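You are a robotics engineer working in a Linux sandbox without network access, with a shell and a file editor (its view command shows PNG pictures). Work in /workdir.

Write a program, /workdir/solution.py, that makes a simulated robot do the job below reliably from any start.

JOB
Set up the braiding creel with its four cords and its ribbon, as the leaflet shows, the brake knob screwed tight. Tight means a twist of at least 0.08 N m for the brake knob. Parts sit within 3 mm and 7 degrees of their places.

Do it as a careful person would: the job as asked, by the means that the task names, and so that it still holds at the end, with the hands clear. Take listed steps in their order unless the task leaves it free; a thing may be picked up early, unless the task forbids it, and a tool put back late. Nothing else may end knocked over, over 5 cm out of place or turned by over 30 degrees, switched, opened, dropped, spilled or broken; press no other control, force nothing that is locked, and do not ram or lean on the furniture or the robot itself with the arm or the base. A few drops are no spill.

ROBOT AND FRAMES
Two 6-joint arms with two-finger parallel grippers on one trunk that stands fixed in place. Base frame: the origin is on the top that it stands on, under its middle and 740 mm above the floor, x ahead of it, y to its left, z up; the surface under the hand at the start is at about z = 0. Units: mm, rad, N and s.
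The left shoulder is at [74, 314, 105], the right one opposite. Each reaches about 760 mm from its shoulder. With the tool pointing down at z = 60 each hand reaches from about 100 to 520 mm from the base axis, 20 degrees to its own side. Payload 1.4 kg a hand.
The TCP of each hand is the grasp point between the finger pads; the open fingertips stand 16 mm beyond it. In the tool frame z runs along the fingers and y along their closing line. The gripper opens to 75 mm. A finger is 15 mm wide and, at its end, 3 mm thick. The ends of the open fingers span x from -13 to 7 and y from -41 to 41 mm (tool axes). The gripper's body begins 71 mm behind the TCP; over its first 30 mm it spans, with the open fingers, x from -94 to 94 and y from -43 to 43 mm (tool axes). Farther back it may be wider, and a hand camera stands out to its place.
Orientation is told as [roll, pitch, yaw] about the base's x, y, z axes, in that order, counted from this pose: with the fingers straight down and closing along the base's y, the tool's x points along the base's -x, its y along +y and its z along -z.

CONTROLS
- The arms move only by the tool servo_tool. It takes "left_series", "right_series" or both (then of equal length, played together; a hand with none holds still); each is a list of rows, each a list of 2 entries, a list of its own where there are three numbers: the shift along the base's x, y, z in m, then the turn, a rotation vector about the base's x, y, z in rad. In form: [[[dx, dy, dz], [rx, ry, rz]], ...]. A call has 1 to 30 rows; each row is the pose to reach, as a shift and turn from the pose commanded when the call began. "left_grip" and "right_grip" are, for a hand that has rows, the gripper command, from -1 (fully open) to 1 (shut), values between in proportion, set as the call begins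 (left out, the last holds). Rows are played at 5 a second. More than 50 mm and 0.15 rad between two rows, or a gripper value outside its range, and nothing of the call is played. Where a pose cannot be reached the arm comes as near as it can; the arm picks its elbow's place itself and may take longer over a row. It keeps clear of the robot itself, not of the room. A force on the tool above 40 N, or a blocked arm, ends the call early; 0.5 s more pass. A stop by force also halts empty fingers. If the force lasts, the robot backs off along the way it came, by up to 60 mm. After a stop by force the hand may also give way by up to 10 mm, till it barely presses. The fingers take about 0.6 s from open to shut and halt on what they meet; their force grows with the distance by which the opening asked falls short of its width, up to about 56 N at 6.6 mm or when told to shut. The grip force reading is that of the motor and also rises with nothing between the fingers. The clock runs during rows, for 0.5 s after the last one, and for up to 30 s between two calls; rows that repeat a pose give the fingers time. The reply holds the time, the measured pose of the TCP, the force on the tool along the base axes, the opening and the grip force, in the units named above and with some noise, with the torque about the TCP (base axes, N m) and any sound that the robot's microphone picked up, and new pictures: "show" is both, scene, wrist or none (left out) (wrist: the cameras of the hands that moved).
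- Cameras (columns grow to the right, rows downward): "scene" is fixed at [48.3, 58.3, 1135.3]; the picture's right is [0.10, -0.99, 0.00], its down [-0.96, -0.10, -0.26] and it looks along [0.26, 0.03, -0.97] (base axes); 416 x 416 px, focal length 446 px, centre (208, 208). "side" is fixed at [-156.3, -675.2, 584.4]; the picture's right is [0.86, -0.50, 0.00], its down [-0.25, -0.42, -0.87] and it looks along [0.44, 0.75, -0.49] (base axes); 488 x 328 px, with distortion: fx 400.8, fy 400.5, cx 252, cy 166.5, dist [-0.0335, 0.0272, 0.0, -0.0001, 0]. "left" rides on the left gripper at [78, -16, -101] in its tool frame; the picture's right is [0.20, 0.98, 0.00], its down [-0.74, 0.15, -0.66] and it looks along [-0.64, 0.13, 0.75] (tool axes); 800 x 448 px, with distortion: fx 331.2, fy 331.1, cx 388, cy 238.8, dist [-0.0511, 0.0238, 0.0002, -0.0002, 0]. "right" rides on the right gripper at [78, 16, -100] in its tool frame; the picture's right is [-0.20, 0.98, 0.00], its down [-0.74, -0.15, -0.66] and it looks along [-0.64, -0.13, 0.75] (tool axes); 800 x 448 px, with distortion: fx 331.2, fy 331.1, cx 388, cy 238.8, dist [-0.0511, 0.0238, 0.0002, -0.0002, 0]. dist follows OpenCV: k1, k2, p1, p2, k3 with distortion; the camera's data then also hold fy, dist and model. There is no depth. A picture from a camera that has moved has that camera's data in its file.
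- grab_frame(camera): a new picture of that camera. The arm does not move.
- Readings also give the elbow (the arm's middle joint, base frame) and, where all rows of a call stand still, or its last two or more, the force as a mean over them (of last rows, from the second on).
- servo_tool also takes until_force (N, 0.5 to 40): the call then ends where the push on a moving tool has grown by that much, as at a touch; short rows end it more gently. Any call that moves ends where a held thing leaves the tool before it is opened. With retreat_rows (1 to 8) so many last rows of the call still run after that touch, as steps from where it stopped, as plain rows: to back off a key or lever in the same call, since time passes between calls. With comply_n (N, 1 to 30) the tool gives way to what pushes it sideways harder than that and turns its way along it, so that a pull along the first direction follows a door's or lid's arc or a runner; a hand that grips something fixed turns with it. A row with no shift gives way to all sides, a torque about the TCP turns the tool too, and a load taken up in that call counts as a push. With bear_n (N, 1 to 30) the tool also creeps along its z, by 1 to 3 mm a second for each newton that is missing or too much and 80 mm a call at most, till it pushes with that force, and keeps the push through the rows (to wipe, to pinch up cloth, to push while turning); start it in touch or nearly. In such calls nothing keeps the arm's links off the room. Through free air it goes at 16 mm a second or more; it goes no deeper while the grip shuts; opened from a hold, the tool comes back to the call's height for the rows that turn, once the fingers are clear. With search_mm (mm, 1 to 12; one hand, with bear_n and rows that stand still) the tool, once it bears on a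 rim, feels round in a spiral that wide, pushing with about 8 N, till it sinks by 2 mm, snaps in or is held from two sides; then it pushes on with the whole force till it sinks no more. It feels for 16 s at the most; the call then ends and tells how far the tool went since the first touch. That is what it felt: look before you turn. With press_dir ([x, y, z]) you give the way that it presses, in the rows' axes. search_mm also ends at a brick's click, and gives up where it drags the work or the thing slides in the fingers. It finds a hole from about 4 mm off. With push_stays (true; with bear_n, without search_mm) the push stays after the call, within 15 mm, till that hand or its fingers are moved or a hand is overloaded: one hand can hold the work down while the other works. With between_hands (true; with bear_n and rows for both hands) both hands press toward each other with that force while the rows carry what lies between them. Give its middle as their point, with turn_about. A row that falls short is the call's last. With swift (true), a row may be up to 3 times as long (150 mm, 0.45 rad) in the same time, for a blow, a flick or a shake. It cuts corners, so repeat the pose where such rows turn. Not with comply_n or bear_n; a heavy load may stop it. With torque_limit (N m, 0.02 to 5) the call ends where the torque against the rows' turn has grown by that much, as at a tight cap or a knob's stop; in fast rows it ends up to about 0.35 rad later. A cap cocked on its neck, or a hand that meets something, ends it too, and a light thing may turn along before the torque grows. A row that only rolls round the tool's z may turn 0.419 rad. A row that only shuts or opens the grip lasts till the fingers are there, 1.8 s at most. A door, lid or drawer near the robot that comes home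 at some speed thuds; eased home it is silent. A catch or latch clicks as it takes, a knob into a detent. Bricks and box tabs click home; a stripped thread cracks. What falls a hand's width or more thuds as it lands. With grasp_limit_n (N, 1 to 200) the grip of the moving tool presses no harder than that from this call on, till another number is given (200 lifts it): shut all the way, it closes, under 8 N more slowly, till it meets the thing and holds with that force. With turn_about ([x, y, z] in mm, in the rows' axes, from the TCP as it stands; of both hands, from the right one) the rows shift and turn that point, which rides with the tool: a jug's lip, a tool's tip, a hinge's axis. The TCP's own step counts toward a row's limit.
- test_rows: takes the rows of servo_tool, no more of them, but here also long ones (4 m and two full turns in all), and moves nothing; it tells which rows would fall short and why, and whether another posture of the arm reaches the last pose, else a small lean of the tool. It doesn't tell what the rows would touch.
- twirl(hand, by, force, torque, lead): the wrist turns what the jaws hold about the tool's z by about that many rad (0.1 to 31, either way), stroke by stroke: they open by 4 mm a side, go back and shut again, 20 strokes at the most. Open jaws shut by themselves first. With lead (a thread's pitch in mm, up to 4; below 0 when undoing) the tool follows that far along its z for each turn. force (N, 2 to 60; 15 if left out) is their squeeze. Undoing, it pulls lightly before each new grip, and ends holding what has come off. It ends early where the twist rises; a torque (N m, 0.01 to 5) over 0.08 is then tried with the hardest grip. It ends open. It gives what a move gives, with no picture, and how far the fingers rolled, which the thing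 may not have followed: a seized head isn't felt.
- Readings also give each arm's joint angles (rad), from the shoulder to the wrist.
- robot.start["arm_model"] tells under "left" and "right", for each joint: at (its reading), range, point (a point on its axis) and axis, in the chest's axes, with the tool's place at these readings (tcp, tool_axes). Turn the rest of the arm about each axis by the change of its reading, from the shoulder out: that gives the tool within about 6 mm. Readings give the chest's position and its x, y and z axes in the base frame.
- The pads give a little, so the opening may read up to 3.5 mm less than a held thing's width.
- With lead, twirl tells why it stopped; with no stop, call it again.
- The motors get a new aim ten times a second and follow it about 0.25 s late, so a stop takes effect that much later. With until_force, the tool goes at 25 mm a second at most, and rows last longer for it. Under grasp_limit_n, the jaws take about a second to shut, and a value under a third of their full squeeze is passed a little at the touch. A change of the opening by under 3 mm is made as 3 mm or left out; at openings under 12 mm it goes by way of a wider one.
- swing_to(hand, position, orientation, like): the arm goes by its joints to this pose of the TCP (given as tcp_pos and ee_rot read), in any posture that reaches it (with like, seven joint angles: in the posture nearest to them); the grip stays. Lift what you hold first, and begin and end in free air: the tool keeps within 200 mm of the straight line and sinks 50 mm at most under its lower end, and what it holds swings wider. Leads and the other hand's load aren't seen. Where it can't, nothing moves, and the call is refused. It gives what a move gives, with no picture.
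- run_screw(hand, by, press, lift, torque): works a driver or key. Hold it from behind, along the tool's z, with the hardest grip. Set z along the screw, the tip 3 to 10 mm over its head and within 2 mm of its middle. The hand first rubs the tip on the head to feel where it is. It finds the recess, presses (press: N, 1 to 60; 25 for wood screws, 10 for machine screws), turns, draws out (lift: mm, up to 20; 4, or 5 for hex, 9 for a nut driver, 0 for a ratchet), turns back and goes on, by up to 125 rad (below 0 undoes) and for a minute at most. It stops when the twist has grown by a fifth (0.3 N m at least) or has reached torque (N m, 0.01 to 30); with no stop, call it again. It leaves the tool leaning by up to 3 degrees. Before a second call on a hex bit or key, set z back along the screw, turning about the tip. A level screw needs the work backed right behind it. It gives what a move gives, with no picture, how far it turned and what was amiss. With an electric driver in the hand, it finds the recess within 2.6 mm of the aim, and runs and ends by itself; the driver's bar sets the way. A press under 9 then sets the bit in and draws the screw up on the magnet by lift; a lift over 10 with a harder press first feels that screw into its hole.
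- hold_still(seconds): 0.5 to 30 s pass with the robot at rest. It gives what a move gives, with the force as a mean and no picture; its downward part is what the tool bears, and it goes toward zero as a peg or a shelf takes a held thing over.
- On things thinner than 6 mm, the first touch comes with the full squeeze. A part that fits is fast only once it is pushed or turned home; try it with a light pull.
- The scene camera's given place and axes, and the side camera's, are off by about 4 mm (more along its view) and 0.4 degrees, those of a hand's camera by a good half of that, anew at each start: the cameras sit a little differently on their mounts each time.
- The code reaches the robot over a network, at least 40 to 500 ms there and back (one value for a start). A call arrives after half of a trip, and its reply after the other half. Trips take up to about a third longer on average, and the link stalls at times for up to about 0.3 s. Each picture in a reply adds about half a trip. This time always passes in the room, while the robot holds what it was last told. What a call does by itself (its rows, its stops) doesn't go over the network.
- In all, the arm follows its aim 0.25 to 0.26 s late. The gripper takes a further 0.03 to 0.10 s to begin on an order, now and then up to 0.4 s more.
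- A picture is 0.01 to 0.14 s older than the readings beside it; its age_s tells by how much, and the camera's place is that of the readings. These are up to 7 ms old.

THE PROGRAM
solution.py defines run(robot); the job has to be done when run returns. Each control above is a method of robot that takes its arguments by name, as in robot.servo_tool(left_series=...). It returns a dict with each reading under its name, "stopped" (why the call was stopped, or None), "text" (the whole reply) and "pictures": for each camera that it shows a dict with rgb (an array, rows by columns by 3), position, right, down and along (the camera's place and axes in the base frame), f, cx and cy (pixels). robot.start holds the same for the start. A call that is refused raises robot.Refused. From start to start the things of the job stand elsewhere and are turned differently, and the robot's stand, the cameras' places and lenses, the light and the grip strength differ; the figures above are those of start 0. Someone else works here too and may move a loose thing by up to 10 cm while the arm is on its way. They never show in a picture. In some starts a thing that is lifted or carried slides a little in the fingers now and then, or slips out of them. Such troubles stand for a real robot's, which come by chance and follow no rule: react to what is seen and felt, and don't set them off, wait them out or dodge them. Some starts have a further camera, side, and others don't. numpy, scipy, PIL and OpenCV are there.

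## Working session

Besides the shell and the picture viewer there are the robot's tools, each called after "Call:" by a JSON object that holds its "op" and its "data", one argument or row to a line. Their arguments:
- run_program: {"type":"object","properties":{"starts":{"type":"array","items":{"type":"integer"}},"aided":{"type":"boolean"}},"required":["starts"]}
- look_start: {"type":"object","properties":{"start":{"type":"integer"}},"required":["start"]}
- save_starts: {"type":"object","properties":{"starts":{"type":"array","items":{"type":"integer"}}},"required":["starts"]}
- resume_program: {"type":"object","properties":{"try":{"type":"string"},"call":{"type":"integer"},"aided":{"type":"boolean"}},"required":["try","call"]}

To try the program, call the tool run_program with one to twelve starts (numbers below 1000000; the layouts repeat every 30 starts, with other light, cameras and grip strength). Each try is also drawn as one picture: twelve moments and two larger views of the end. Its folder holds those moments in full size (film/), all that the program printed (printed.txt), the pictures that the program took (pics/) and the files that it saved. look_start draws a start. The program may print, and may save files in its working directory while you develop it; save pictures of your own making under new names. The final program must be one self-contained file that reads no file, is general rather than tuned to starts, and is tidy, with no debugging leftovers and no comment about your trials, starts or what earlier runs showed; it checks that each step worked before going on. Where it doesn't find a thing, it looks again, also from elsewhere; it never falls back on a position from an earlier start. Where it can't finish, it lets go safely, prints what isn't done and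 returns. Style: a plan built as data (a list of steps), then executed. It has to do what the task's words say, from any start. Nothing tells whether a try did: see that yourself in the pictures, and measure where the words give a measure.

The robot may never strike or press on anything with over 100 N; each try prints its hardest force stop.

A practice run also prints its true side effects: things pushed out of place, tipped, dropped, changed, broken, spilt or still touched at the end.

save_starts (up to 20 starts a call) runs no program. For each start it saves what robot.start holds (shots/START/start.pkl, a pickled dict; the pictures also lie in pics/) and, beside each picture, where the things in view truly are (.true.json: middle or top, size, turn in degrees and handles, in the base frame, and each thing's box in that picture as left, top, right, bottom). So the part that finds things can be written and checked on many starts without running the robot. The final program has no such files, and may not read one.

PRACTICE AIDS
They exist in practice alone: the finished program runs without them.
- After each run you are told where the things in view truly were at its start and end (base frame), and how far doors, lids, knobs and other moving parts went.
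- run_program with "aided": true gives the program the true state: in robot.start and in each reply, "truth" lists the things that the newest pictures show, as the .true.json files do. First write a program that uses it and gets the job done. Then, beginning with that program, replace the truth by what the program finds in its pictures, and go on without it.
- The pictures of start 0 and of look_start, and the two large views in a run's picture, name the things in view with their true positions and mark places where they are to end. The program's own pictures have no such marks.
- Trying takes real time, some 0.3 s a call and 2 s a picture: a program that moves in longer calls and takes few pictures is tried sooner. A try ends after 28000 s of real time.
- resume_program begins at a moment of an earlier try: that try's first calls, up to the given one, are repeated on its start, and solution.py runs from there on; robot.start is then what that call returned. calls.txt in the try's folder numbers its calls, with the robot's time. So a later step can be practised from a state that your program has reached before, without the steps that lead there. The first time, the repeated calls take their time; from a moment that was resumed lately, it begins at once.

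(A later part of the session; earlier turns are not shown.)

```bash
cd /workdir; for s in 452 453 456 457; do echo "--- $s"; grep "^=====" runs/056_start$s/dev.txt | grep -v "torque grew" | cut -c1-150; done; tail -qn1 runs/056*/dev.txt
```

```text
--- 452
===== survey #33 51s leaflet [185. -72.  -0.]
===== #33 ribbon bobbin L t16 p56 r18/-5 c0.4 [ -88 -314    9]>[ 0 15 73] seat 1s
===== #62 brake disc R t0 p38 r-6/2 c3.8 [ 116 -422    9]>[  -5 -160    9] 2s
===== #78 brake disc L t8 p38 r3/-5 c0.6 [  -5 -162    9]>[ 0 15 91] seat 0s
===== #104 brake knob R t16 p32 r24/-6 c2.7 [  19 -294    9]>[ -65 -160    9] 1s
===== #123 brake knob L t8 p32 r-5/-5 c0.0 [ -63 -161    9]>[  0  15 102] seat 0s
===== #210 brake knob L t8 p32 r-5/-5 c0.0 [  0  15 102]>[  0  15 102] seat 0s
===== #223 spindle L t8 p10 r2/6 c0.0 [142 198   9]>[112 -12  17] seat 1s
===== #248 spindle L t8 p10 r-2/1 c0.0 [ 87 107   9]>[66 40 17] seat 1s
===== #273 spindle L t8 p10 r-5/-4 c0.0 [ 44 101   9]>[-66  40  17] seat 0s
===== #296 spindle L t0 p10 r6/-2 c0.0 [ 40 200   9]>[-112  -12   17] seat 0s
===== #319 cord bobbin L t16 p44 r2/6 c0.2 [-78 293   9]>[112 -12  43] seat 1s
===== #344 cord bobbin L t8 p44 r5/1 c0.0 [146 287   9]>[66 40 43] seat 1s
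===== #371 cord bobbin L t8 p44 r7/-4 c0.0 [-40 225   9]>[-66  40  43] seat 0s
===== #398 cord bobbin L t8 p44 r33/-1 c0.1 [-73 160   9]>[-112  -12   43] seat 0s
===== TROUBLE #409 the left arm was stopped: stopped in row 7 (left hand): the held thing left the tool; the commanded pose is now the measured one
===== TROUBLE #412 the cord bobbin has left the fingers
===== survey #446 43s leaflet [186. -72.  -0.]
===== #446 cord bobbin L t-42 p44 r8/40 c8.7 [  9 166  31]>[-65 175   9] 4s
===== #461 cord bobbin L t8 p44 r4/-2 c0.0 [-66 174   9]>[-112  -12   43] seat 0s
===== #486 comb R t24 p8 r-79/59 c1.3 [  70 -335    9]>[  0 -52  33] seat 0s
--- 453
===== survey #39 59s leaflet [202. -67.  -0.]
===== #39 ribbon bobbin R t32 p56 r-46/4 c1.5 [  55 -430    9]>[ 0 15 73] seat 1s
===== #63 brake disc R t0 p38 r2/-5 c3.7 [ -52 -428    9]>[ -65 -160    9] 3s
===== #78 brake disc L t8 p38 r-3/2 c0.6 [ -64 -161    9]>[ 0 15 91] seat 1s
===== #105 brake knob R t32 p32 r5/-5 c4.3 [  38 -365    9]>[  -5 -115    9] 3s
===== #123 brake knob L t8 p32 r-13/2 c0.5 [  -5 -116    9]>[  0  15 102] seat 0s
===== #219 brake knob L t8 p32 r2/2 c1.0 [  0  15 102]>[  0  15 102] seat 1s
===== #234 spindle L t16 p10 r1/-2 c0.2 [  7 130   9]>[112 -12  17] seat 2s
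===== #257 spindle L t16 p10 r-2/-6 c0.2 [176 249   0]>[66 40 17] seat 2s
===== #283 spindle R t24 p10 r-4/-3 c0.4 [  76 -120    9]>[-66  40  17] seat 1s
===== #323 spindle L t110 p10 r-12/-27 c12.1 [187 326  15]>[-125 -135   24] 59s
===== #344 spindle R t-60 p10 r-51/62 c8.1 [-118 -136   24]>[-125 -160    9] 3s
===== TROUBLE #358 the right arm was stopped: stopped in row 19 (right hand): the held thing left the tool; the commanded pose is now the measured one
===== TROUBLE #361 the spindle has left the fingers
===== survey #473 91s leaflet [202. -67.  -0.]
===== #473 spindle R t-60 p10 r-16/61 c6.8 [-243  -81   15]>[-125 -160    9] 4s
===== #488 spindle L t8 p10 r3/3 c0.0 [-127 -158    9]>[-112  -12   17] seat 0s
===== TROUBLE #522 the spindle binds in its hole
===== survey #560 42s leaflet [202. -67.  -0.]
===== #560 spindle L t8 p10 r1/3 c0.0 [-129 -159    9]>[-112  -12   17] seat 0s
===== #584 cord bobbin L t24 p44 r3/-17 c0.4 [-53 173   9]>[112 -12  43] seat 2s
===== #608 cord bobbin L t16 p44 r-6/9 c0.2 [-95 327   9]>[66 40 43] seat 1s
===== #636 cord bobbin L t8 p44 r-7/4 c0.0 [ 94 335   9]>[-66  40  43] seat 1s
===== #661 cord bobbin L t8 p44 r48/2 c0.2 [-128  179    9]>[-112  -12   43] seat 0s
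===== #685 comb R t24 p8 r-90/48 c1.5 [  70 -334    9]>[  0 -52  33] seat 0s
--- 456
===== survey #33 52s leaflet [187. -77.  -0.]
===== #33 ribbon bobbin R t24 p56 r-34/-2 c1.0 [ -42 -362    9]>[ 0 15 73] seat 1s
===== #56 brake disc R t0 p38 r0/-2 c3.8 [ -27 -465    9]>[  -5 -160    9] 2s
===== #71 brake disc L t8 p38 r6/1 c0.6 [  -5 -160    9]>[ 0 15 91] seat 1s
===== #97 brake knob R t8 p32 r6/5 c2.8 [ 138 -330    9]>[ -65 -160    9] 1s
===== #114 brake knob L t8 p32 r-1/1 c0.1 [ -66 -161    9]>[  0  15 102] seat 0s
===== #205 brake knob L t8 p32 r2/2 c0.1 [  0  15 102]>[  0  15 102] seat 0s
===== #220 spindle L t16 p10 r4/-3 c0.2 [117 267   9]>[112 -12  17] seat 2s
===== #242 spindle L t8 p10 r-5/-6 c0.0 [ 95 353   9]>[66 40 17] seat 1s
===== #264 spindle L t8 p10 r-7/4 c0.0 [95 99  9]>[-66  40  17] seat 1s
===== #286 spindle R t16 p10 r1/8 c0.2 [ 122 -150    9]>[-112  -12   17] seat 1s
===== #310 cord bobbin L t16 p44 r2/-3 c0.2 [  5 325   9]>[112 -12  43] seat 1s
===== #336 cord bobbin L t16 p44 r3/8 c0.2 [182 288   0]>[66 40 43] seat 1s
===== #362 cord bobbin L t8 p44 r4/4 c0.0 [-26 150   9]>[-66  40  43] seat 0s
===== TROUBLE #364 the cord bobbin is not where it was
===== survey #394 31s leaflet [188. -77.  -0.]
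===== #394 cord bobbin L t8 p44 r0/4 c0.0 [-86 262   9]>[-66  40  43] seat 0s
===== #418 cord bobbin L t8 p44 r-43/5 c0.2 [-93 106   9]>[-112  -12   43] seat 0s
===== #441 comb R t16 p8 r-83/56 c0.9 [  70 -334    9]>[  0 -52  33] seat 0s
--- 457
===== survey #39 55s leaflet [178. -60.  -0.]
===== #39 ribbon bobbin R t0 p56 r12/3 c3.6 [ -73 -476    9]>[ -65 -205    9] 3s
===== #54 ribbon bobbin L t8 p56 r12/-6 c0.4 [ -66 -205    9]>[ 0 15 73] seat 1s
===== TROUBLE #59 the ribbon bobbin is not where it was
===== survey #95 53s leaflet [179. -60.  -0.]
===== #95 ribbon bobbin L t8 p56 r-41/-6 c0.4 [  11 -177    9]>[ 0 15 73] seat 1s
===== #119 brake disc R t0 p38 r33/24 c3.9 [  83 -432    9]>[  -5 -205    9] 3s
===== #135 brake disc L t8 p38 r6/-6 c0.6 [  -7 -205    9]>[ 0 15 91] seat 1s
===== #158 brake knob R t0 p32 r-3/-20 c2.8 [ -65 -388    9]>[ -65 -160    9] 1s
===== TROUBLE #169 the right arm was stopped: stopped in row 11 (right hand): the held thing left the tool; the commanded pose is now the measured one
===== TROUBLE #172 the brake knob has left the fingers
===== survey #215 54s leaflet [178. -60.  -0.]
===== #215 brake knob L t8 p32 r-5/8 c0.1 [ -38 -254    9]>[  0  15 102] seat 0s
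===== #299 brake knob L t8 p32 r8/8 c0.2 [  0  15 102]>[  0  15 102] seat 1s
===== #312 spindle L t16 p10 r-2/6 c0.2 [  37 -110    9]>[112 -12  17] seat 2s
===== #336 spindle L t8 p10 r5/1 c0.0 [ 55 105   9]>[66 40 17] seat 1s
===== #358 spindle L t16 p10 r-7/-6 c0.2 [106 333   9]>[-66  40  17] seat 1s
===== #380 spindle L t98 p10 r62/-23 c9.4 [ 54 238  24]>[-125 -135   24] 60s
===== #397 spindle R t-60 p10 r-34/63 c7.8 [-126 -137   24]>[-125 -160    9] 3s
===== #415 spindle L t8 p10 r2/-4 c0.0 [-129 -159    9]>[-112  -12   17] seat 0s
===== #440 cord bobbin L t16 p44 r0/5 c0.2 [-75 288   9]>[112 -12  43] seat 2s
===== #465 cord bobbin L t16 p44 r-7/1 c0.2 [-35 164   9]>[66 40 43] seat 1s
===== #490 cord bobbin L t8 p44 r-41/-6 c0.2 [-115  209    9]>[-66  40  43] seat 1s
===== #514 cord bobbin L t24 p44 r-22/-5 c0.4 [184 202   0]>[-112  -12   43] seat 1s
===== #548 comb R t24 p8 r-79/58 c1.4 [  70 -334   10]>[  0 -52  33] seat 0s
cpu 102 s, 460 calls
cpu 143 s, 526 calls
cpu 316 s, 718 calls
cpu 113 s, 465 calls
cpu 127 s, 474 calls
cpu 286 s, 582 calls
```

Call:
{"op": "run_program", "data": {
  "starts": [458,459,460,461,462,463],
  "aided": true
}}

```text
start 458: the program ran to its end; ended at 1373 s after 614 calls; force stops 0; side effects: none; picture: runs/057_start458/film.png
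truly, at the start (base frame, mm): creel base middle [393.0, 98.0, 61.0], turned 0.0 degrees; creel spindle middle [533.0, 392.0, 51.0], turned 162.0 degrees; cord bobbin middle [493.0, 469.0, 34.0], turned -111.0 degrees; creel spindle middle [471.0, 199.0, 51.0], turned -87.0 degrees; cord bobbin middle [325.0, 412.0, 34.0], turned -139.0 degrees; creel spindle middle [466.0, 384.0, 51.0], turned 3.0 degrees; cord bobbin middle [261.0, 282.0, 34.0], turned -117.0 degrees; creel spindle middle [511.0, -40.0, 51.0], turned 169.0 degrees; cord bobbin middle [375.0, 258.0, 34.0], turned 27.0 degrees; ribbon bobbin middle [334.0, -286.0, 18.0], turned 85.0 degrees; brake disc middle [511.0, -337.0, 15.0], turned -144.0 degrees; guide comb middle [462.0, -238.0, 36.0], turned -90.0 degrees; brake knob middle [345.0, -401.0, 20.0], turned 87.0 degrees; napkin middle [325.0, 613.0, 19.0], its own corners [[330.0, 726.0, 1.0], [367.0, 634.0, 1.0], [284.0, 519.0, 1.0], [240.0, 672.0, 1.0]], 33% lying open; blue work board middle [392.0, 38.0, 13.0], turned -90.0 degrees; leaflet middle [672.0, 53.0, 133.0], turned -91.0 degrees
truly, at the end (base frame, mm): creel base middle [393.0, 97.0, 61.0], turned 0.0 degrees; creel spindle middle [326.0, 138.0, 59.0], turned 119.0 degrees; cord bobbin middle [504.0, 85.0, 68.0], turned 164.0 degrees; creel spindle middle [504.0, 85.0, 59.0], turned -116.0 degrees; cord bobbin middle [459.0, 137.0, 68.0], turned -171.0 degrees; creel spindle middle [459.0, 138.0, 59.0], turned -28.0 degrees; cord bobbin middle [325.0, 139.0, 68.0], turned -177.0 degrees; creel spindle middle [280.0, 86.0, 59.0], turned -162.0 degrees; cord bobbin middle [280.0, 85.0, 68.0], turned 86.0 degrees; ribbon bobbin middle [394.0, 112.0, 82.0], turned 145.0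 degrees; brake disc middle [393.0, 111.0, 97.0], turned -90.0 degrees; guide comb middle [392.0, 44.0, 60.0], turned -180.0 degrees; brake knob middle [393.0, 112.0, 113.0], turned 157.0 degrees; napkin middle [325.0, 613.0, 19.0], its own corners [[330.0, 726.0, 1.0], [367.0, 634.0, 1.0], [284.0, 519.0, 1.0], [240.0, 672.0, 1.0]], 33% lying open
Looking again: the left arm was stopped: stopped in row 4 (left hand): the held thing left the tool; the commanded pose is now the measured one
Looking again: the brake knob is not where it was
Looking again: the left arm was stopped: stopped in row 6 (left hand): the held thing left the tool; the commanded pose is now the measured one
The creel is set up.

start 459: the program ran to its end; ended at 1157 s after 540 calls; force stops 0; side effects: none; picture: runs/057_start459/film.png
truly, at the start (base frame, mm): creel base middle [390.0, 110.0, 61.0], turned 0.0 degrees; creel spindle middle [463.0, 441.0, 51.0], turned 163.0 degrees; cord bobbin middle [528.0, 395.0, 34.0], turned -106.0 degrees; creel spindle middle [421.0, 214.0, 51.0], turned 47.0 degrees; cord bobbin middle [331.0, 410.0, 34.0], turned -76.0 degrees; creel spindle middle [457.0, 398.0, 51.0], turned -78.0 degrees; cord bobbin middle [272.0, 258.0, 34.0], turned -54.0 degrees; creel spindle middle [502.0, 191.0, 33.0], turned 157.0 degrees; cord bobbin middle [345.0, 250.0, 34.0], turned -90.0 degrees; ribbon bobbin middle [295.0, -228.0, 18.0], turned 107.0 degrees; brake disc middle [517.0, -199.0, 15.0], turned 78.0 degrees; guide comb middle [460.0, -225.0, 36.0], turned -90.0 degrees; brake knob middle [445.0, -337.0, 20.0], turned -143.0 degrees; napkin middle [325.0, 613.0, 19.0], its own corners [[330.0, 726.0, 1.0], [367.0, 634.0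, 1.0], [285.0, 519.0, 1.0], [240.0, 672.0, 1.0]], 33% lying open; blue work board middle [390.0, 50.0, 13.0], turned -90.0 degrees; leaflet middle [670.0, 58.0, 133.0], turned -90.0 degrees
truly, at the end (base frame, mm): creel base middle [389.0, 110.0, 61.0], turned 0.0 degrees; creel spindle middle [323.0, 151.0, 59.0], turned 114.0 degrees; cord bobbin middle [502.0, 98.0, 68.0], turned -160.0 degrees; creel spindle middle [501.0, 98.0, 59.0], turned 15.0 degrees; cord bobbin middle [457.0, 150.0, 68.0], turned -120.0 degrees; creel spindle middle [456.0, 150.0, 59.0], turned -113.0 degrees; cord bobbin middle [323.0, 151.0, 68.0], turned -68.0 degrees; creel spindle middle [277.0, 99.0, 59.0], turned 105.0 degrees; cord bobbin middle [277.0, 99.0, 68.0], turned -132.0 degrees; ribbon bobbin middle [390.0, 126.0, 82.0], turned 123.0 degrees; brake disc middle [389.0, 126.0, 97.0], turned 117.0 degrees; guide comb middle [389.0, 58.0, 60.0], turned 180.0 degrees; brake knob middle [389.0, 125.0, 113.0], turned -76.0 degrees; napkin middle [325.0, 613.0, 19.0], its own corners [[330.0, 726.0, 1.0], [367.0, 634.0, 1.0], [285.0, 519.0, 1.0], [240.0, 672.0, 1.0]], 33% lying open
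Looking again: the brake disc is not where it was
The creel is set up.

start 460: the program ran to its end; ended at 1327 s after 588 calls; force stops 0; side effects: none; picture: runs/057_start460/film.png
truly, at the start (base frame, mm): creel base middle [390.0, 110.0, 61.0], turned 0.0 degrees; creel spindle middle [558.0, 349.0, 42.0], turned -66.0 degrees; cord bobbin middle [455.0, 419.0, 34.0], turned -114.0 degrees; creel spindle middle [430.0, 250.0, 52.0], turned -90.0 degrees; cord bobbin middle [354.0, 422.0, 34.0], turned 23.0 degrees; creel spindle middle [538.0, 462.0, 51.0], turned 170.0 degrees; cord bobbin middle [312.0, 341.0, 34.0], turned 83.0 degrees; creel spindle middle [500.0, 250.0, 52.0], turned -90.0 degrees; cord bobbin middle [363.0, 260.0, 34.0], turned -76.0 degrees; ribbon bobbin middle [335.0, -237.0, 18.0], turned -4.0 degrees; brake disc middle [343.0, -327.0, 15.0], turned -81.0 degrees; guide comb middle [460.0, -225.0, 36.0], turned -90.0 degrees; brake knob middle [293.0, -145.0, 20.0], turned -112.0 degrees; blue work board middle [390.0, 50.0, 13.0], turned -90.0 degrees; napkin middle [325.0, 613.0, 19.0], its own corners [[330.0, 726.0, 1.0], [367.0, 634.0, 1.0], [285.0, 519.0, 1.0], [240.0, 672.0, 1.0]], 33% lying open; leaflet middle [670.0, 15.0, 133.0], turned -88.0 degrees
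truly, at the end (base frame, mm): creel base middle [390.0, 110.0, 61.0], turned 0.0 degrees; creel spindle middle [278.0, 98.0, 59.0], turned -112.0 degrees; cord bobbin middle [278.0, 98.0, 68.0], turned -119.0 degrees; creel spindle middle [324.0, 150.0, 59.0], turned -106.0 degrees; cord bobbin middle [324.0, 151.0, 68.0], turned -36.0 degrees; creel spindle middle [502.0, 98.0, 59.0], turned 111.0 degrees; cord bobbin middle [503.0, 98.0, 68.0], turned 30.0 degrees; creel spindle middle [456.0, 150.0, 59.0], turned -107.0 degrees; cord bobbin middle [456.0, 151.0, 68.0], turned -72.0 degrees; ribbon bobbin middle [391.0, 125.0, 82.0], turned 52.0 degrees; brake disc middle [391.0, 124.0, 97.0], turned -31.0 degrees; guide comb middle [390.0, 57.0, 60.0], turned 180.0 degrees; brake knob middle [390.0, 125.0, 113.0], turned -71.0 degrees; napkin middle [325.0, 613.0, 19.0], its own corners [[330.0, 726.0, 1.0], [367.0, 634.0, 1.0], [285.0, 519.0, 1.0], [240.0, 672.0, 1.0]], 33% lying open
Looking again: the ribbon bobbin is not where it was
Looking again: the left arm was stopped: stopped in row 7 (left hand): the held thing left the tool; the commanded pose is now the measured one
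Looking again: the left arm was stopped: stopped in row 5 (left hand): the held thing left the tool; the commanded pose is now the measured one
The creel is set up.

start 461: the program ran to its end; ended at 1227 s after 474 calls; force stops 0; side effects: none; picture: runs/057_start461/film.png
truly, at the start (base frame, mm): creel base middle [390.0, 110.0, 61.0], turned 0.0 degrees; creel spindle middle [430.0, 310.0, 52.0], turned -90.0 degrees; cord bobbin middle [483.0, 439.0, 34.0], turned -26.0 degrees; creel spindle middle [533.0, 232.0, 51.0], turned 106.0 degrees; cord bobbin middle [275.0, 390.0, 34.0], turned -65.0 degrees; creel spindle middle [537.0, 331.0, 51.0], turned -154.0 degrees; cord bobbin middle [258.0, 230.0, 34.0], turned 117.0 degrees; creel spindle middle [499.0, -68.0, 51.0], turned 41.0 degrees; cord bobbin middle [352.0, 245.0, 34.0], turned -163.0 degrees; ribbon bobbin middle [362.0, -356.0, 18.0], turned 119.0 degrees; brake disc middle [471.0, -384.0, 15.0], turned -126.0 degrees; guide comb middle [460.0, -225.0, 36.0], turned -90.0 degrees; brake knob middle [421.0, -263.0, 20.0], turned 101.0 degrees; blue work board middle [390.0, 50.0, 13.0], turned -90.0 degrees; napkin middle [325.0, 613.0, 19.0], its own corners [[330.0, 726.0, 1.0], [367.0, 634.0, 1.0], [285.0, 519.0, 1.0], [240.0, 672.0, 1.0]], 33% lying open; leaflet middle [674.0, -57.0, 133.0], turned -91.0 degrees
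truly, at the end (base frame, mm): creel base middle [390.0, 110.0, 61.0], turned 0.0 degrees; creel spindle middle [456.0, 150.0, 59.0], turned -114.0 degrees; cord bobbin middle [324.0, 151.0, 68.0], turned -66.0 degrees; creel spindle middle [324.0, 150.0, 59.0], turned 92.0 degrees; cord bobbin middle [456.0, 150.0, 68.0], turned -100.0 degrees; creel spindle middle [502.0, 98.0, 59.0], turned 154.0 degrees; cord bobbin middle [278.0, 97.0, 68.0], turned 55.0 degrees; creel spindle middle [278.0, 98.0, 59.0], turned 79.0 degrees; cord bobbin middle [503.0, 98.0, 68.0], turned 150.0 degrees; ribbon bobbin middle [390.0, 126.0, 82.0], turned 176.0 degrees; brake disc middle [390.0, 126.0, 97.0], turned -72.0 degrees; guide comb middle [389.0, 57.0, 60.0], turned 180.0 degrees; brake knob middle [390.0, 125.0, 113.0], turned 160.0 degrees; napkin middle [325.0, 613.0, 19.0], its own corners [[330.0, 726.0, 1.0], [367.0, 634.0, 1.0], [285.0, 519.0, 1.0], [240.0, 672.0, 1.0]], 33% lying open
Looking again: the ribbon bobbin is not where it was
The creel is set up.

start 462: the program ran to its end; ended at 1079 s after 453 calls; force stops 0; side effects: none; picture: runs/057_start462/film.png
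truly, at the start (base frame, mm): creel base middle [340.0, 160.0, 61.0], turned 0.0 degrees; creel spindle middle [496.0, 407.0, 51.0], turned -20.0 degrees; cord bobbin middle [417.0, 502.0, 34.0], turned -98.0 degrees; creel spindle middle [313.0, 64.0, 51.0], turned 83.0 degrees; cord bobbin middle [243.0, 463.0, 34.0], turned -55.0 degrees; creel spindle middle [478.0, 520.0, 51.0], turned 20.0 degrees; cord bobbin middle [321.0, 418.0, 34.0], turned 8.0 degrees; creel spindle middle [483.0, 295.0, 51.0], turned -27.0 degrees; cord bobbin middle [265.0, 302.0, 34.0], turned -93.0 degrees; ribbon bobbin middle [344.0, -177.0, 18.0], turned -126.0 degrees; brake disc middle [242.0, -256.0, 15.0], turned -71.0 degrees; guide comb middle [410.0, -175.0, 36.0], turned -90.0 degrees; brake knob middle [322.0, -252.0, 20.0], turned -89.0 degrees; napkin middle [275.0, 663.0, 19.0], its own corners [[280.0, 776.0, 1.0], [317.0, 684.0, 1.0], [235.0, 569.0, 1.0], [190.0, 722.0, 1.0]], 33% lying open; blue work board middle [340.0, 100.0, 13.0], turned -90.0 degrees
truly, at the end (base frame, mm): creel base middle [340.0, 160.0, 61.0], turned 0.0 degrees; creel spindle middle [274.0, 200.0, 59.0], turned -68.0 degrees; cord bobbin middle [274.0, 200.0, 68.0], turned -153.0 degrees; creel spindle middle [405.0, 200.0, 59.0], turned 100.0 degrees; cord bobbin middle [451.0, 149.0, 68.0], turned -109.0 degrees; creel spindle middle [228.0, 148.0, 59.0], turned -59.0 degrees; cord bobbin middle [405.0, 200.0, 68.0], turned -28.0 degrees; creel spindle middle [452.0, 148.0, 59.0], turned -42.0 degrees; cord bobbin middle [228.0, 147.0, 68.0], turned -138.0 degrees; ribbon bobbin middle [340.0, 174.0, 82.0], turned -109.0 degrees; brake disc middle [339.0, 174.0, 97.0], turned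 49.0 degrees; guide comb middle [339.0, 107.0, 60.0], turned 180.0 degrees; brake knob middle [340.0, 175.0, 113.0], turned -7.0 degrees; napkin middle [275.0, 663.0, 19.0], its own corners [[280.0, 776.0, 1.0], [317.0, 684.0, 1.0], [235.0, 569.0, 1.0], [190.0, 722.0, 1.0]], 33% lying open
The creel is set up.

start 463: the program ran to its end; ended at 1454 s after 540 calls; force stops 0; side effects: none; picture: runs/057_start463/film.png
truly, at the start (base frame, mm): creel base middle [390.0, 110.0, 61.0], turned 0.0 degrees; creel spindle middle [439.0, 473.0, 51.0], turned -158.0 degrees; cord bobbin middle [561.0, 397.0, 32.0], turned -130.0 degrees; creel spindle middle [526.0, -35.0, 51.0], turned 119.0 degrees; cord bobbin middle [351.0, 347.0, 34.0], turned -30.0 degrees; creel spindle middle [480.0, 418.0, 51.0], turned -147.0 degrees; cord bobbin middle [323.0, 421.0, 34.0], turned 153.0 degrees; creel spindle middle [539.0, 178.0, 17.0], turned 60.0 degrees; cord bobbin middle [333.0, 247.0, 34.0], turned 38.0 degrees; ribbon bobbin middle [313.0, -271.0, 18.0], turned -134.0 degrees; brake disc middle [319.0, -388.0, 15.0], turned -38.0 degrees; guide comb middle [460.0, -225.0, 36.0], turned -90.0 degrees; brake knob middle [509.0, -288.0, 20.0], turned -122.0 degrees; napkin middle [325.0, 613.0, 19.0], its own corners [[330.0, 726.0, 1.0], [367.0, 634.0, 1.0], [285.0, 519.0, 1.0], [240.0, 672.0, 1.0]], 33% lying open; blue work board middle [390.0, 50.0, 13.0], turned -90.0 degrees; leaflet middle [664.0, 58.0, 133.0], turned -90.0 degrees
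truly, at the end (base frame, mm): creel base middle [390.0, 110.0, 61.0], turned 0.0 degrees; creel spindle middle [502.0, 98.0, 59.0], turned 137.0 degrees; cord bobbin middle [278.0, 99.0, 68.0], turned 153.0 degrees; creel spindle middle [323.0, 150.0, 59.0], turned 145.0 degrees; cord bobbin middle [324.0, 150.0, 68.0], turned -77.0 degrees; creel spindle middle [455.0, 151.0, 59.0], turned 179.0 degrees; cord bobbin middle [502.0, 98.0, 68.0], turned 79.0 degrees; cord bobbin middle [455.0, 150.0, 68.0], turned 40.0 degrees; ribbon bobbin middle [390.0, 124.0, 82.0], turned -138.0 degrees; brake disc middle [390.0, 124.0, 97.0], turned 39.0 degrees; guide comb middle [390.0, 57.0, 60.0], turned 180.0 degrees; brake knob middle [390.0, 125.0, 113.0], turned -26.0 degrees; napkin middle [325.0, 613.0, 19.0], its own corners [[330.0, 726.0, 1.0], [367.0, 634.0, 1.0], [285.0, 519.0, 1.0], [240.0, 672.0, 1.0]], 33% lying open
The creel is set up.
```

```bash
cd /workdir; for s in 458 460; do echo "--- $s"; grep "^=====" runs/057_start$s/dev.txt | grep -v "torque grew" | grep -B1 -A3 TROUBLE | cut -c1-130; done; for s in 459 461; do grep -B12 "TROUBLE.*not where" runs/057_start$s/dev.txt | cut -c1-150; done; tail -qn1 runs/057*/dev.txt; grep -h "=== entered" runs/056*/dev.txt runs/057*/dev.txt | awk '{k=$4; for(i=1;i<=NF;i++) if($i=="calls") c=$(i+1); if ($5!="calls") k=k" "$5; n[k]++; h[k]=h[k]" "c} END{for(k in n) print k, n[k], h[k]}'
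```

```text
--- 458
===== #122 brake knob L t16 p32 r3/-1 c1.7 [  -8 -161    9]>[  0  15 102] seat 1s
===== TROUBLE #136 the left arm was stopped: stopped in row 4 (left hand): the held thing left the tool; the commanded pose is now
===== TROUBLE #139 the brake knob has left the fingers
===== survey #169 40s leaflet [183. -43.  -0.]
===== #169 brake knob L t16 p32 r-3/-1 c1.7 [ -10 -157    9]>[  0  15 102] seat 1s
===== TROUBLE #172 the brake knob is not where it was
===== survey #203 41s leaflet [183. -43.  -0.]
===== #203 brake knob R t0 p32 r-1/6 c5.2 [ -18 -224    9]>[  -5 -160    9] 3s
===== #218 brake knob L t16 p32 r2/-1 c3.1 [  -5 -162    9]>[  0  15 102] seat 1s
--
===== #444 cord bobbin L t24 p44 r1/7 c0.4 [-18 160   9]>[66 40 43] seat 2s
===== TROUBLE #453 the left arm was stopped: stopped in row 6 (left hand): the held thing left the tool; the commanded pose is now
===== TROUBLE #456 the cord bobbin has left the fingers
===== survey #490 41s leaflet [183. -43.  -0.]
===== #490 cord bobbin L t24 p44 r-5/7 c0.4 [-68 313   9]>[66 40 43] seat 1s
===== #514 cord bobbin L t8 p44 r33/0 c0.2 [-132  183    9]>[-66  40  43] seat 0s
--- 460
===== #39 ribbon bobbin R t32 p56 r-35/7 c1.3 [ -54 -346   10]>[ 0 15 73] seat 1s
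===== TROUBLE #41 the ribbon bobbin is not where it was
===== survey #77 61s leaflet [184. -96.  -0.]
===== #77 ribbon bobbin R t32 p56 r7/7 c1.3 [   6 -386   10]>[ 0 15 73] seat 1s
===== #101 brake disc R t8 p38 r0/7 c3.9 [ -46 -437    9]>[  -5 -160    9] 4s
--
===== #362 cord bobbin L t16 p44 r4/6 c0.2 [ 65 309   9]>[66 40 43] seat 1s
===== TROUBLE #372 the left arm was stopped: stopped in row 7 (left hand): the held thing left the tool; the commanded pose is now
===== TROUBLE #375 the cord bobbin has left the fingers
===== survey #416 62s leaflet [183. -97.   1.]
===== #416 cord bobbin L t16 p44 r-3/6 c0.2 [-27 150   9]>[66 40 43] seat 1s
===== #442 cord bobbin L t8 p44 r6/0 c0.0 [-36 312   9]>[-66  40  43] seat 0s
--
===== #481 cord bobbin L t8 p44 r3/-1 c0.1 [-125  233    9]>[-112  -12   43] seat 0s
===== TROUBLE #489 the left arm was stopped: stopped in row 5 (left hand): the held thing left the tool; the commanded pose is now
===== TROUBLE #492 the cord bobbin has left the fingers
===== survey #528 55s leaflet [184. -97.  -0.]
===== #528 cord bobbin L t8 p44 r5/-1 c0.1 [-125  232    9]>[-112  -12   43] seat 0s
===== #553 comb R t16 p8 r-85/49 c1.0 [  70 -334    9]>[  0 -52  33] seat 0s
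  locate brake disc 0.82 [ 0.2  0.2 -0.4  4.2 -0.3  0. ] [  -6.3 -161.6   26.6] err [-0.3  0.4  0.1] tilt 0/0
  regard [  -6.6 -161.6   26.9] err [-0.6  0.4  0.4] tilt 0/0
     #82 miss [-0.4 -0.8  2.4 -2.8 -2.2 -3.1] F [-0.4, -1.3, 2.9] M [0.0, -0.02, 0.06] w 37.0 25.0 [  -5.4 -160.9    9.4]
     #83 grip F [0.2, -0.4, -0.3] M [-0.02, 0.02, 0.0] w 54.0 0.1 [  -4.9 -160.6    8.9]
 look r #85  [-0.2  0.9 -0.1  1.2 -0.4 -1. ] 314/355 
  locate brake disc 0.84 [ 0.1 -0.2  0.1  0.2 -0.4 -0. ] [  -4.9 -160.2    9.1] err [ 0.1  0.8 -0.4] tilt 0/0
===== #85 brake disc L t8 p38 r2/-2 c0.7 [  -5 -160    9]>[ 0 15 91] seat 1s
 look l #90  [-1.7 -1.2  1.  -0.8  0.9 -4.3] 313/385 
  locate brake disc 0.05 [-1.1 -1.3 -0.1  0.1 -0.  -0. ] [  -6.  -161.5    9. ] err [-35.   39.5  -0.5] tilt 0/0
  locate brake disc 0.05 [-1.4 -2.1  0.1 -0.  -0.   0. ] [  -6.3 -162.3    9.2] err [-35.3  38.7  -0.3] tilt 0/0
  locate brake disc 0.03 [-0.2 -4.3  0.2 -0.1 -0.  -0. ] [  -5.1 -164.5    9.3] err [-34.1  36.5  -0.2] tilt 0/0
  locate brake disc 0.10 [ -1.6 -12.2  -0.1   0.3   0.4   0.1] [  -6.5 -172.4    9. ] err [-35.5  28.6  -0.5] tilt 0/0
===== TROUBLE #90 the brake disc is not where it was
   found cord bobbin [-38.  134.6   9.5] True err [-0.  -0.4  0.5] tilt 0/0
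   found cord bobbin [ 92.9 328.7   9.1] True err [-0.  -0.3  0.1] tilt 0/0
   found spindle [ 109.6 -177.2    8.9] True err [ 0.6  0.8 -0.1] tilt 0/0
   found spindle [143.2 122.1   9. ] True err [0.2 0.1 0. ] tilt 0/0
   found spindle [ 40.4 199.7   9.5] True err [ 0.4 -0.3 -0.5] tilt 0/0
   found spindle [147.2 221.    9.1] True err [ 0.2 -0.   0.1] tilt 0/0
===== #33 ribbon bobbin R t32 p56 r-9/-7 c1.3 [ -27 -465   10]>[ 0 15 73] seat 1s
 look r #35  [-3.   0.6  0.6 -6.5  5.4 -0.9] 155/164 
  locate ribbon bobbin 0.14 [ 0.8 -0.1 -0.1  0.   1.1  0. ] [ -26.6 -465.2    9.5] err [ 22.5 -52.2   0.5] tilt 0/0
  locate ribbon bobbin 0.15 [ 1.1 -0.2 -0.4  0.2  0.4 -0. ] [ -26.3 -465.3    9.2] err [ 22.7 -52.3   0.2] tilt 0/0
  locate ribbon bobbin 0.17 [ 2.2  2.3 -1.7 -0.2  0.  -0. ] [ -25.2 -462.8    7.9] err [ 23.8 -49.8  -1.1] tilt 0/0
  locate ribbon bobbin 0.18 [ 1.7  2.1 -2.5  0.1 -0.5  0. ] [ -25.7 -463.     7.1] err [ 23.3 -50.   -1.9] tilt 0/0
===== TROUBLE #35 the ribbon bobbin is not where it was
cpu 235 s, 614 calls
cpu 167 s, 540 calls
cpu 304 s, 588 calls
cpu 147 s, 474 calls
cpu 93 s, 453 calls
cpu 188 s, 540 calls
spindle 49  9 9 9 9 9 9 9 9 9 9 21 21 9 9 9 9 9 9 9 9 9 9 9 9 9 9 15 9 9 9 9 9 9 15 9 9 9 9 9 9 9 9 9 9 9 9 9 15 9
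comb 12  31 17 10 10 10 10 10 10 10 10 10 10
ribbon bobbin 12  9 9 9 9 9 9 9 9 9 9 9 9
brake disc 12  9 9 9 9 9 9 9 9 9 9 9 9
cord bobbin 52  9 9 9 15 9 9 9 2 9 9 9 9 9 9 9 9 9 9 9 9 9 9 9 9 15 9 2 9 9 9 9 15 9 9 9 2 9 9 1 9 9 9 9 9 9 9 9 9 9 9 9 9
brake knob 13  9 9 9 9 9 9 2 9 9 9 9 9 9
```

Call:
{"op": "run_program", "data": {
  "starts": [464,465,466,467,468,469],
  "aided": true
}}

```text
start 464: the program ran to its end; ended at 2173 s after 765 calls; force stops 0; side effects: none; picture: runs/058_start464/film.png
truly, at the start (base frame, mm): creel base middle [290.0, 160.0, 61.0], turned 0.0 degrees; creel spindle middle [459.0, 463.0, 42.0], turned -23.0 degrees; cord bobbin middle [343.0, 463.0, 34.0], turned 163.0 degrees; creel spindle middle [249.0, 267.0, 19.0], turned -77.0 degrees; cord bobbin middle [153.0, 388.0, 34.0], turned -126.0 degrees; creel spindle middle [469.0, 413.0, 42.0], turned 90.0 degrees; cord bobbin middle [229.0, 399.0, 34.0], turned 92.0 degrees; creel spindle middle [352.0, 43.0, 51.0], turned -43.0 degrees; cord bobbin middle [245.0, 300.0, 34.0], turned -90.0 degrees; ribbon bobbin middle [195.0, -240.0, 18.0], turned -169.0 degrees; brake disc middle [338.0, -283.0, 15.0], turned 109.0 degrees; guide comb middle [360.0, -175.0, 36.0], turned -90.0 degrees; brake knob middle [317.0, -210.0, 20.0], turned 159.0 degrees; napkin middle [225.0, 663.0, 19.0], its own corners [[230.0, 776.0, 1.0], [267.0, 684.0, 1.0], [185.0, 569.0, 1.0], [140.0, 722.0, 1.0]], 33% lying open; leaflet middle [577.0, 59.0, 133.0], turned -90.0 degrees; blue work board middle [290.0, 100.0, 13.0], turned -90.0 degrees
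truly, at the end (base frame, mm): creel base middle [290.0, 160.0, 61.0], turned 0.0 degrees; creel spindle middle [356.0, 200.0, 59.0], turned -55.0 degrees; cord bobbin middle [386.0, 503.0, 31.0], turned 134.0 degrees; creel spindle middle [178.0, 149.0, 59.0], turned -159.0 degrees; cord bobbin middle [153.0, 388.0, 34.0], turned -126.0 degrees; creel spindle middle [402.0, 148.0, 59.0], turned 34.0 degrees; cord bobbin middle [229.0, 399.0, 34.0], turned 92.0 degrees; creel spindle middle [224.0, 200.0, 59.0], turned 119.0 degrees; cord bobbin middle [401.0, 149.0, 68.0], turned -87.0 degrees; ribbon bobbin middle [291.0, 175.0, 82.0], turned -108.0 degrees; brake disc middle [291.0, 175.0, 97.0], turned -127.0 degrees; guide comb middle [360.0, -175.0, 36.0], turned -90.0 degrees; brake knob middle [290.0, 175.0, 113.0], turned 149.0 degrees; napkin middle [225.0, 663.0, 19.0], its own corners [[230.0, 776.0, 1.0], [267.0, 684.0, 1.0], [185.0, 569.0, 1.0], [140.0, 722.0, 1.0]], 33% lying open; blue work board middle [290.0, 100.0, 13.0], turned -90.0 degrees
Looking again: the right arm was stopped: stopped in row 4 (right hand): the held thing left the tool; the commanded pose is now the measured one
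Looking again: the brake disc is not where it was
Looking again: the right arm was stopped: stopped in row 16 (right hand): the held thing left the tool; the commanded pose is now the measured one
Looking again: the left arm was stopped: stopped in row 11 (left hand): the held thing left the tool; the commanded pose is now the measured one
Looking again: the brake knob did not stay where it was put
Looking again: the spindle did not stay where it was put
Looking again: the left arm was stopped: stopped in row 6 (left hand): the held thing left the tool; the commanded pose is now the measured one
Not done: the four cord bobbins on the spindles; the comb in its slot

start 465: the program ran to its end; ended at 1149 s after 460 calls; force stops 0; side effects: none; picture: runs/058_start465/film.png
truly, at the start (base frame, mm): creel base middle [390.0, 110.0, 61.0], turned 0.0 degrees; creel spindle middle [451.0, 468.0, 51.0], turned 24.0 degrees; cord bobbin middle [478.0, 407.0, 34.0], turned -109.0 degrees; creel spindle middle [472.0, 191.0, 32.0], turned 176.0 degrees; cord bobbin middle [339.0, 383.0, 34.0], turned 47.0 degrees; creel spindle middle [527.0, 344.0, 51.0], turned -9.0 degrees; cord bobbin middle [246.0, 322.0, 34.0], turned -45.0 degrees; creel spindle middle [512.0, 215.0, 51.0], turned 64.0 degrees; cord bobbin middle [346.0, 235.0, 34.0], turned 119.0 degrees; ribbon bobbin middle [293.0, -189.0, 18.0], turned 129.0 degrees; brake disc middle [321.0, -336.0, 15.0], turned 91.0 degrees; guide comb middle [460.0, -225.0, 36.0], turned -90.0 degrees; brake knob middle [524.0, -208.0, 20.0], turned 73.0 degrees; blue work board middle [390.0, 50.0, 13.0], turned -90.0 degrees; napkin middle [325.0, 613.0, 19.0], its own corners [[330.0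, 726.0, 1.0], [367.0, 634.0, 1.0], [285.0, 519.0, 1.0], [240.0, 672.0, 1.0]], 33% lying open; leaflet middle [679.0, 23.0, 133.0], turned -89.0 degrees
truly, at the end (base frame, mm): creel base middle [389.0, 111.0, 61.0], turned 0.0 degrees; creel spindle middle [502.0, 99.0, 59.0], turned -41.0 degrees; cord bobbin middle [322.0, 150.0, 68.0], turned -161.0 degrees; creel spindle middle [277.0, 99.0, 59.0], turned -108.0 degrees; cord bobbin middle [503.0, 99.0, 68.0], turned -26.0 degrees; creel spindle middle [323.0, 150.0, 59.0], turned -47.0 degrees; cord bobbin middle [278.0, 98.0, 68.0], turned -57.0 degrees; creel spindle middle [455.0, 151.0, 59.0], turned 63.0 degrees; cord bobbin middle [455.0, 150.0, 68.0], turned 121.0 degrees; ribbon bobbin middle [390.0, 126.0, 82.0], turned 143.0 degrees; brake disc middle [390.0, 127.0, 97.0], turned 176.0 degrees; guide comb middle [389.0, 57.0, 60.0], turned -180.0 degrees; brake knob middle [389.0, 126.0, 113.0], turned 128.0 degrees; napkin middle [325.0, 613.0, 19.0], its own corners [[330.0, 726.0, 1.0], [367.0, 634.0, 1.0], [285.0, 519.0, 1.0], [240.0, 672.0, 1.0]], 33% lying open
The creel is set up.

start 466: the program ran to its end; ended at 1060 s after 486 calls; force stops 0; side effects: none; picture: runs/058_start466/film.png
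truly, at the start (base frame, mm): creel base middle [340.0, 160.0, 61.0], turned 0.0 degrees; creel spindle middle [380.0, 360.0, 52.0], turned -90.0 degrees; cord bobbin middle [497.0, 452.0, 34.0], turned 133.0 degrees; creel spindle middle [325.0, 41.0, 51.0], turned 67.0 degrees; cord bobbin middle [356.0, 501.0, 34.0], turned -74.0 degrees; creel spindle middle [496.0, 352.0, 51.0], turned 35.0 degrees; cord bobbin middle [251.0, 491.0, 34.0], turned -46.0 degrees; creel spindle middle [472.0, 261.0, 51.0], turned -83.0 degrees; cord bobbin middle [307.0, 294.0, 34.0], turned -57.0 degrees; ribbon bobbin middle [475.0, -189.0, 18.0], turned 152.0 degrees; brake disc middle [258.0, -334.0, 15.0], turned 20.0 degrees; guide comb middle [410.0, -175.0, 36.0], turned -90.0 degrees; brake knob middle [248.0, -232.0, 20.0], turned 23.0 degrees; napkin middle [275.0, 663.0, 19.0], its own corners [[280.0, 776.0, 1.0], [317.0, 684.0, 1.0], [235.0, 569.0, 1.0], [190.0, 722.0, 1.0]], 33% lying open; blue work board middle [340.0, 100.0, 13.0], turned -90.0 degrees
truly, at the end (base frame, mm): creel base middle [340.0, 160.0, 61.0], turned 0.0 degrees; creel spindle middle [274.0, 200.0, 59.0], turned -135.0 degrees; cord bobbin middle [405.0, 200.0, 68.0], turned 102.0 degrees; creel spindle middle [405.0, 200.0, 59.0], turned 91.0 degrees; cord bobbin middle [274.0, 200.0, 68.0], turned -142.0 degrees; creel spindle middle [228.0, 148.0, 59.0], turned -13.0 degrees; cord bobbin middle [452.0, 148.0, 68.0], turned -107.0 degrees; creel spindle middle [451.0, 148.0, 59.0], turned -92.0 degrees; cord bobbin middle [229.0, 148.0, 68.0], turned -94.0 degrees; ribbon bobbin middle [340.0, 175.0, 82.0], turned -173.0 degrees; brake disc middle [339.0, 174.0, 97.0], turned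 151.0 degrees; guide comb middle [340.0, 107.0, 60.0], turned -180.0 degrees; brake knob middle [340.0, 175.0, 113.0], turned 123.0 degrees; napkin middle [275.0, 663.0, 19.0], its own corners [[280.0, 776.0, 1.0], [317.0, 684.0, 1.0], [235.0, 569.0, 1.0], [190.0, 722.0, 1.0]], 33% lying open
Looking again: the brake knob is not where it was
The creel is set up.

start 467: the program ran to its end; ended at 1212 s after 547 calls; force stops 0; side effects: none; picture: runs/058_start467/film.png
truly, at the start (base frame, mm): creel base middle [340.0, 160.0, 61.0], turned 0.0 degrees; creel spindle middle [406.0, 517.0, 51.0], turned -146.0 degrees; cord bobbin middle [441.0, 408.0, 34.0], turned -40.0 degrees; creel spindle middle [425.0, -10.0, 51.0], turned -63.0 degrees; cord bobbin middle [361.0, 414.0, 34.0], turned 77.0 degrees; creel spindle middle [507.0, 432.0, 42.0], turned -11.0 degrees; cord bobbin middle [278.0, 438.0, 34.0], turned 98.0 degrees; creel spindle middle [371.0, 19.0, 51.0], turned -163.0 degrees; cord bobbin middle [274.0, 282.0, 34.0], turned 51.0 degrees; ribbon bobbin middle [352.0, -203.0, 18.0], turned 28.0 degrees; brake disc middle [255.0, -299.0, 15.0], turned 149.0 degrees; guide comb middle [410.0, -175.0, 36.0], turned -90.0 degrees; brake knob middle [398.0, -352.0, 14.0], turned 58.0 degrees; napkin middle [275.0, 663.0, 19.0], its own corners [[280.0, 776.0, 1.0], [317.0, 684.0, 1.0], [235.0, 569.0, 1.0], [190.0, 722.0, 1.0]], 33% lying open; blue work board middle [340.0, 100.0, 13.0], turned -90.0 degrees
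truly, at the end (base frame, mm): creel base middle [340.0, 161.0, 61.0], turned 0.0 degrees; creel spindle middle [406.0, 200.0, 59.0], turned 165.0 degrees; cord bobbin middle [453.0, 149.0, 68.0], turned -71.0 degrees; creel spindle middle [227.0, 149.0, 59.0], turned -64.0 degrees; cord bobbin middle [227.0, 149.0, 68.0], turned 17.0 degrees; creel spindle middle [273.0, 200.0, 59.0], turned -62.0 degrees; cord bobbin middle [272.0, 200.0, 68.0], turned 38.0 degrees; creel spindle middle [452.0, 149.0, 59.0], turned -132.0 degrees; cord bobbin middle [407.0, 200.0, 68.0], turned 43.0 degrees; ribbon bobbin middle [341.0, 175.0, 82.0], turned 92.0 degrees; brake disc middle [340.0, 176.0, 97.0], turned -100.0 degrees; guide comb middle [339.0, 107.0, 60.0], turned 180.0 degrees; brake knob middle [340.0, 176.0, 113.0], turned -165.0 degrees; napkin middle [275.0, 663.0, 19.0], its own corners [[280.0, 776.0, 1.0], [317.0, 684.0, 1.0], [235.0, 569.0, 1.0], [190.0, 722.0, 1.0]], 33% lying open; blue work board middle [340.0, 100.0, 13.0], turned -90.0 degrees
Looking again: the ribbon bobbin is not where it was
Looking again: the left arm was stopped: stopped in row 6 (left hand): the held thing left the tool; the commanded pose is now the measured one
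The creel is set up.

start 468: the program ran to its end; ended at 965 s after 444 calls; force stops 0; side effects: none; picture: runs/058_start468/film.png
truly, at the start (base frame, mm): creel base middle [340.0, 160.0, 61.0], turned 0.0 degrees; creel spindle middle [382.0, 536.0, 51.0], turned 63.0 degrees; cord bobbin middle [495.0, 445.0, 34.0], turned -45.0 degrees; creel spindle middle [354.0, 16.0, 51.0], turned -59.0 degrees; cord bobbin middle [320.0, 482.0, 34.0], turned 55.0 degrees; creel spindle middle [442.0, 516.0, 51.0], turned 63.0 degrees; cord bobbin middle [197.0, 373.0, 34.0], turned 119.0 degrees; creel spindle middle [450.0, 300.0, 52.0], turned -90.0 degrees; cord bobbin middle [295.0, 300.0, 34.0], turned -90.0 degrees; ribbon bobbin middle [290.0, -302.0, 18.0], turned -155.0 degrees; brake disc middle [478.0, -238.0, 15.0], turned 128.0 degrees; guide comb middle [410.0, -175.0, 36.0], turned -90.0 degrees; brake knob middle [286.0, -230.0, 20.0], turned 103.0 degrees; napkin middle [275.0, 663.0, 19.0], its own corners [[280.0, 776.0, 1.0], [317.0, 684.0, 1.0], [235.0, 569.0, 1.0], [190.0, 722.0, 1.0]], 33% lying open; blue work board middle [340.0, 100.0, 13.0], turned -90.0 degrees; leaflet middle [615.0, 100.0, 133.0], turned -90.0 degrees
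truly, at the end (base frame, mm): creel base middle [339.0, 160.0, 61.0], turned 0.0 degrees; creel spindle middle [405.0, 201.0, 59.0], turned 14.0 degrees; cord bobbin middle [273.0, 200.0, 68.0], turned -87.0 degrees; creel spindle middle [273.0, 201.0, 59.0], turned -49.0 degrees; cord bobbin middle [452.0, 149.0, 68.0], turned 4.0 degrees; creel spindle middle [227.0, 149.0, 59.0], turned -8.0 degrees; cord bobbin middle [228.0, 148.0, 68.0], turned 0.0 degrees; creel spindle middle [452.0, 149.0, 59.0], turned -105.0 degrees; cord bobbin middle [404.0, 201.0, 68.0], turned -101.0 degrees; ribbon bobbin middle [340.0, 175.0, 82.0], turned -136.0 degrees; brake disc middle [340.0, 175.0, 97.0], turned -173.0 degrees; guide comb middle [339.0, 108.0, 60.0], turned 180.0 degrees; brake knob middle [339.0, 175.0, 113.0], turned -151.0 degrees; napkin middle [275.0, 663.0, 19.0], its own corners [[280.0, 776.0, 1.0], [317.0, 684.0, 1.0], [235.0, 569.0, 1.0], [190.0, 722.0, 1.0]], 33% lying open
The creel is set up.

start 469: the program ran to its end; ended at 1001 s after 437 calls; force stops 0; side effects: none; picture: runs/058_start469/film.png
truly, at the start (base frame, mm): creel base middle [390.0, 110.0, 61.0], turned 0.0 degrees; creel spindle middle [563.0, 403.0, 42.0], turned 112.0 degrees; cord bobbin middle [448.0, 456.0, 34.0], turned -100.0 degrees; creel spindle middle [518.0, -32.0, 51.0], turned -139.0 degrees; cord bobbin middle [295.0, 409.0, 34.0], turned -17.0 degrees; creel spindle middle [573.0, 340.0, 42.0], turned 79.0 degrees; cord bobbin middle [264.0, 341.0, 34.0], turned -83.0 degrees; creel spindle middle [500.0, 250.0, 52.0], turned -90.0 degrees; cord bobbin middle [356.0, 226.0, 34.0], turned 20.0 degrees; ribbon bobbin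 middle [306.0, -156.0, 18.0], turned -4.0 degrees; brake disc middle [302.0, -242.0, 15.0], turned -97.0 degrees; guide comb middle [460.0, -225.0, 36.0], turned -90.0 degrees; brake knob middle [507.0, -257.0, 20.0], turned 29.0 degrees; napkin middle [325.0, 613.0, 19.0], its own corners [[330.0, 726.0, 1.0], [367.0, 634.0, 1.0], [285.0, 519.0, 1.0], [240.0, 672.0, 1.0]], 33% lying open; blue work board middle [390.0, 50.0, 13.0], turned -90.0 degrees; leaflet middle [675.0, 9.0, 133.0], turned -91.0 degrees
truly, at the end (base frame, mm): creel base middle [390.0, 110.0, 61.0], turned 0.0 degrees; creel spindle middle [502.0, 98.0, 59.0], turned 42.0 degrees; cord bobbin middle [456.0, 151.0, 68.0], turned -128.0 degrees; creel spindle middle [278.0, 99.0, 59.0], turned -109.0 degrees; cord bobbin middle [324.0, 150.0, 68.0], turned -77.0 degrees; creel spindle middle [324.0, 150.0, 59.0], turned 44.0 degrees; cord bobbin middle [277.0, 99.0, 68.0], turned -147.0 degrees; creel spindle middle [456.0, 150.0, 59.0], turned -106.0 degrees; cord bobbin middle [502.0, 99.0, 68.0], turned -6.0 degrees; ribbon bobbin middle [390.0, 125.0, 82.0], turned 23.0 degrees; brake disc middle [390.0, 125.0, 97.0], turned -53.0 degrees; guide comb middle [389.0, 57.0, 60.0], turned 180.0 degrees; brake knob middle [390.0, 125.0, 113.0], turned 71.0 degrees; napkin middle [325.0, 613.0, 19.0], its own corners [[330.0, 726.0, 1.0], [367.0, 634.0, 1.0], [285.0, 519.0, 1.0], [240.0, 672.0, 1.0]], 33% lying open
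The creel is set up.
```

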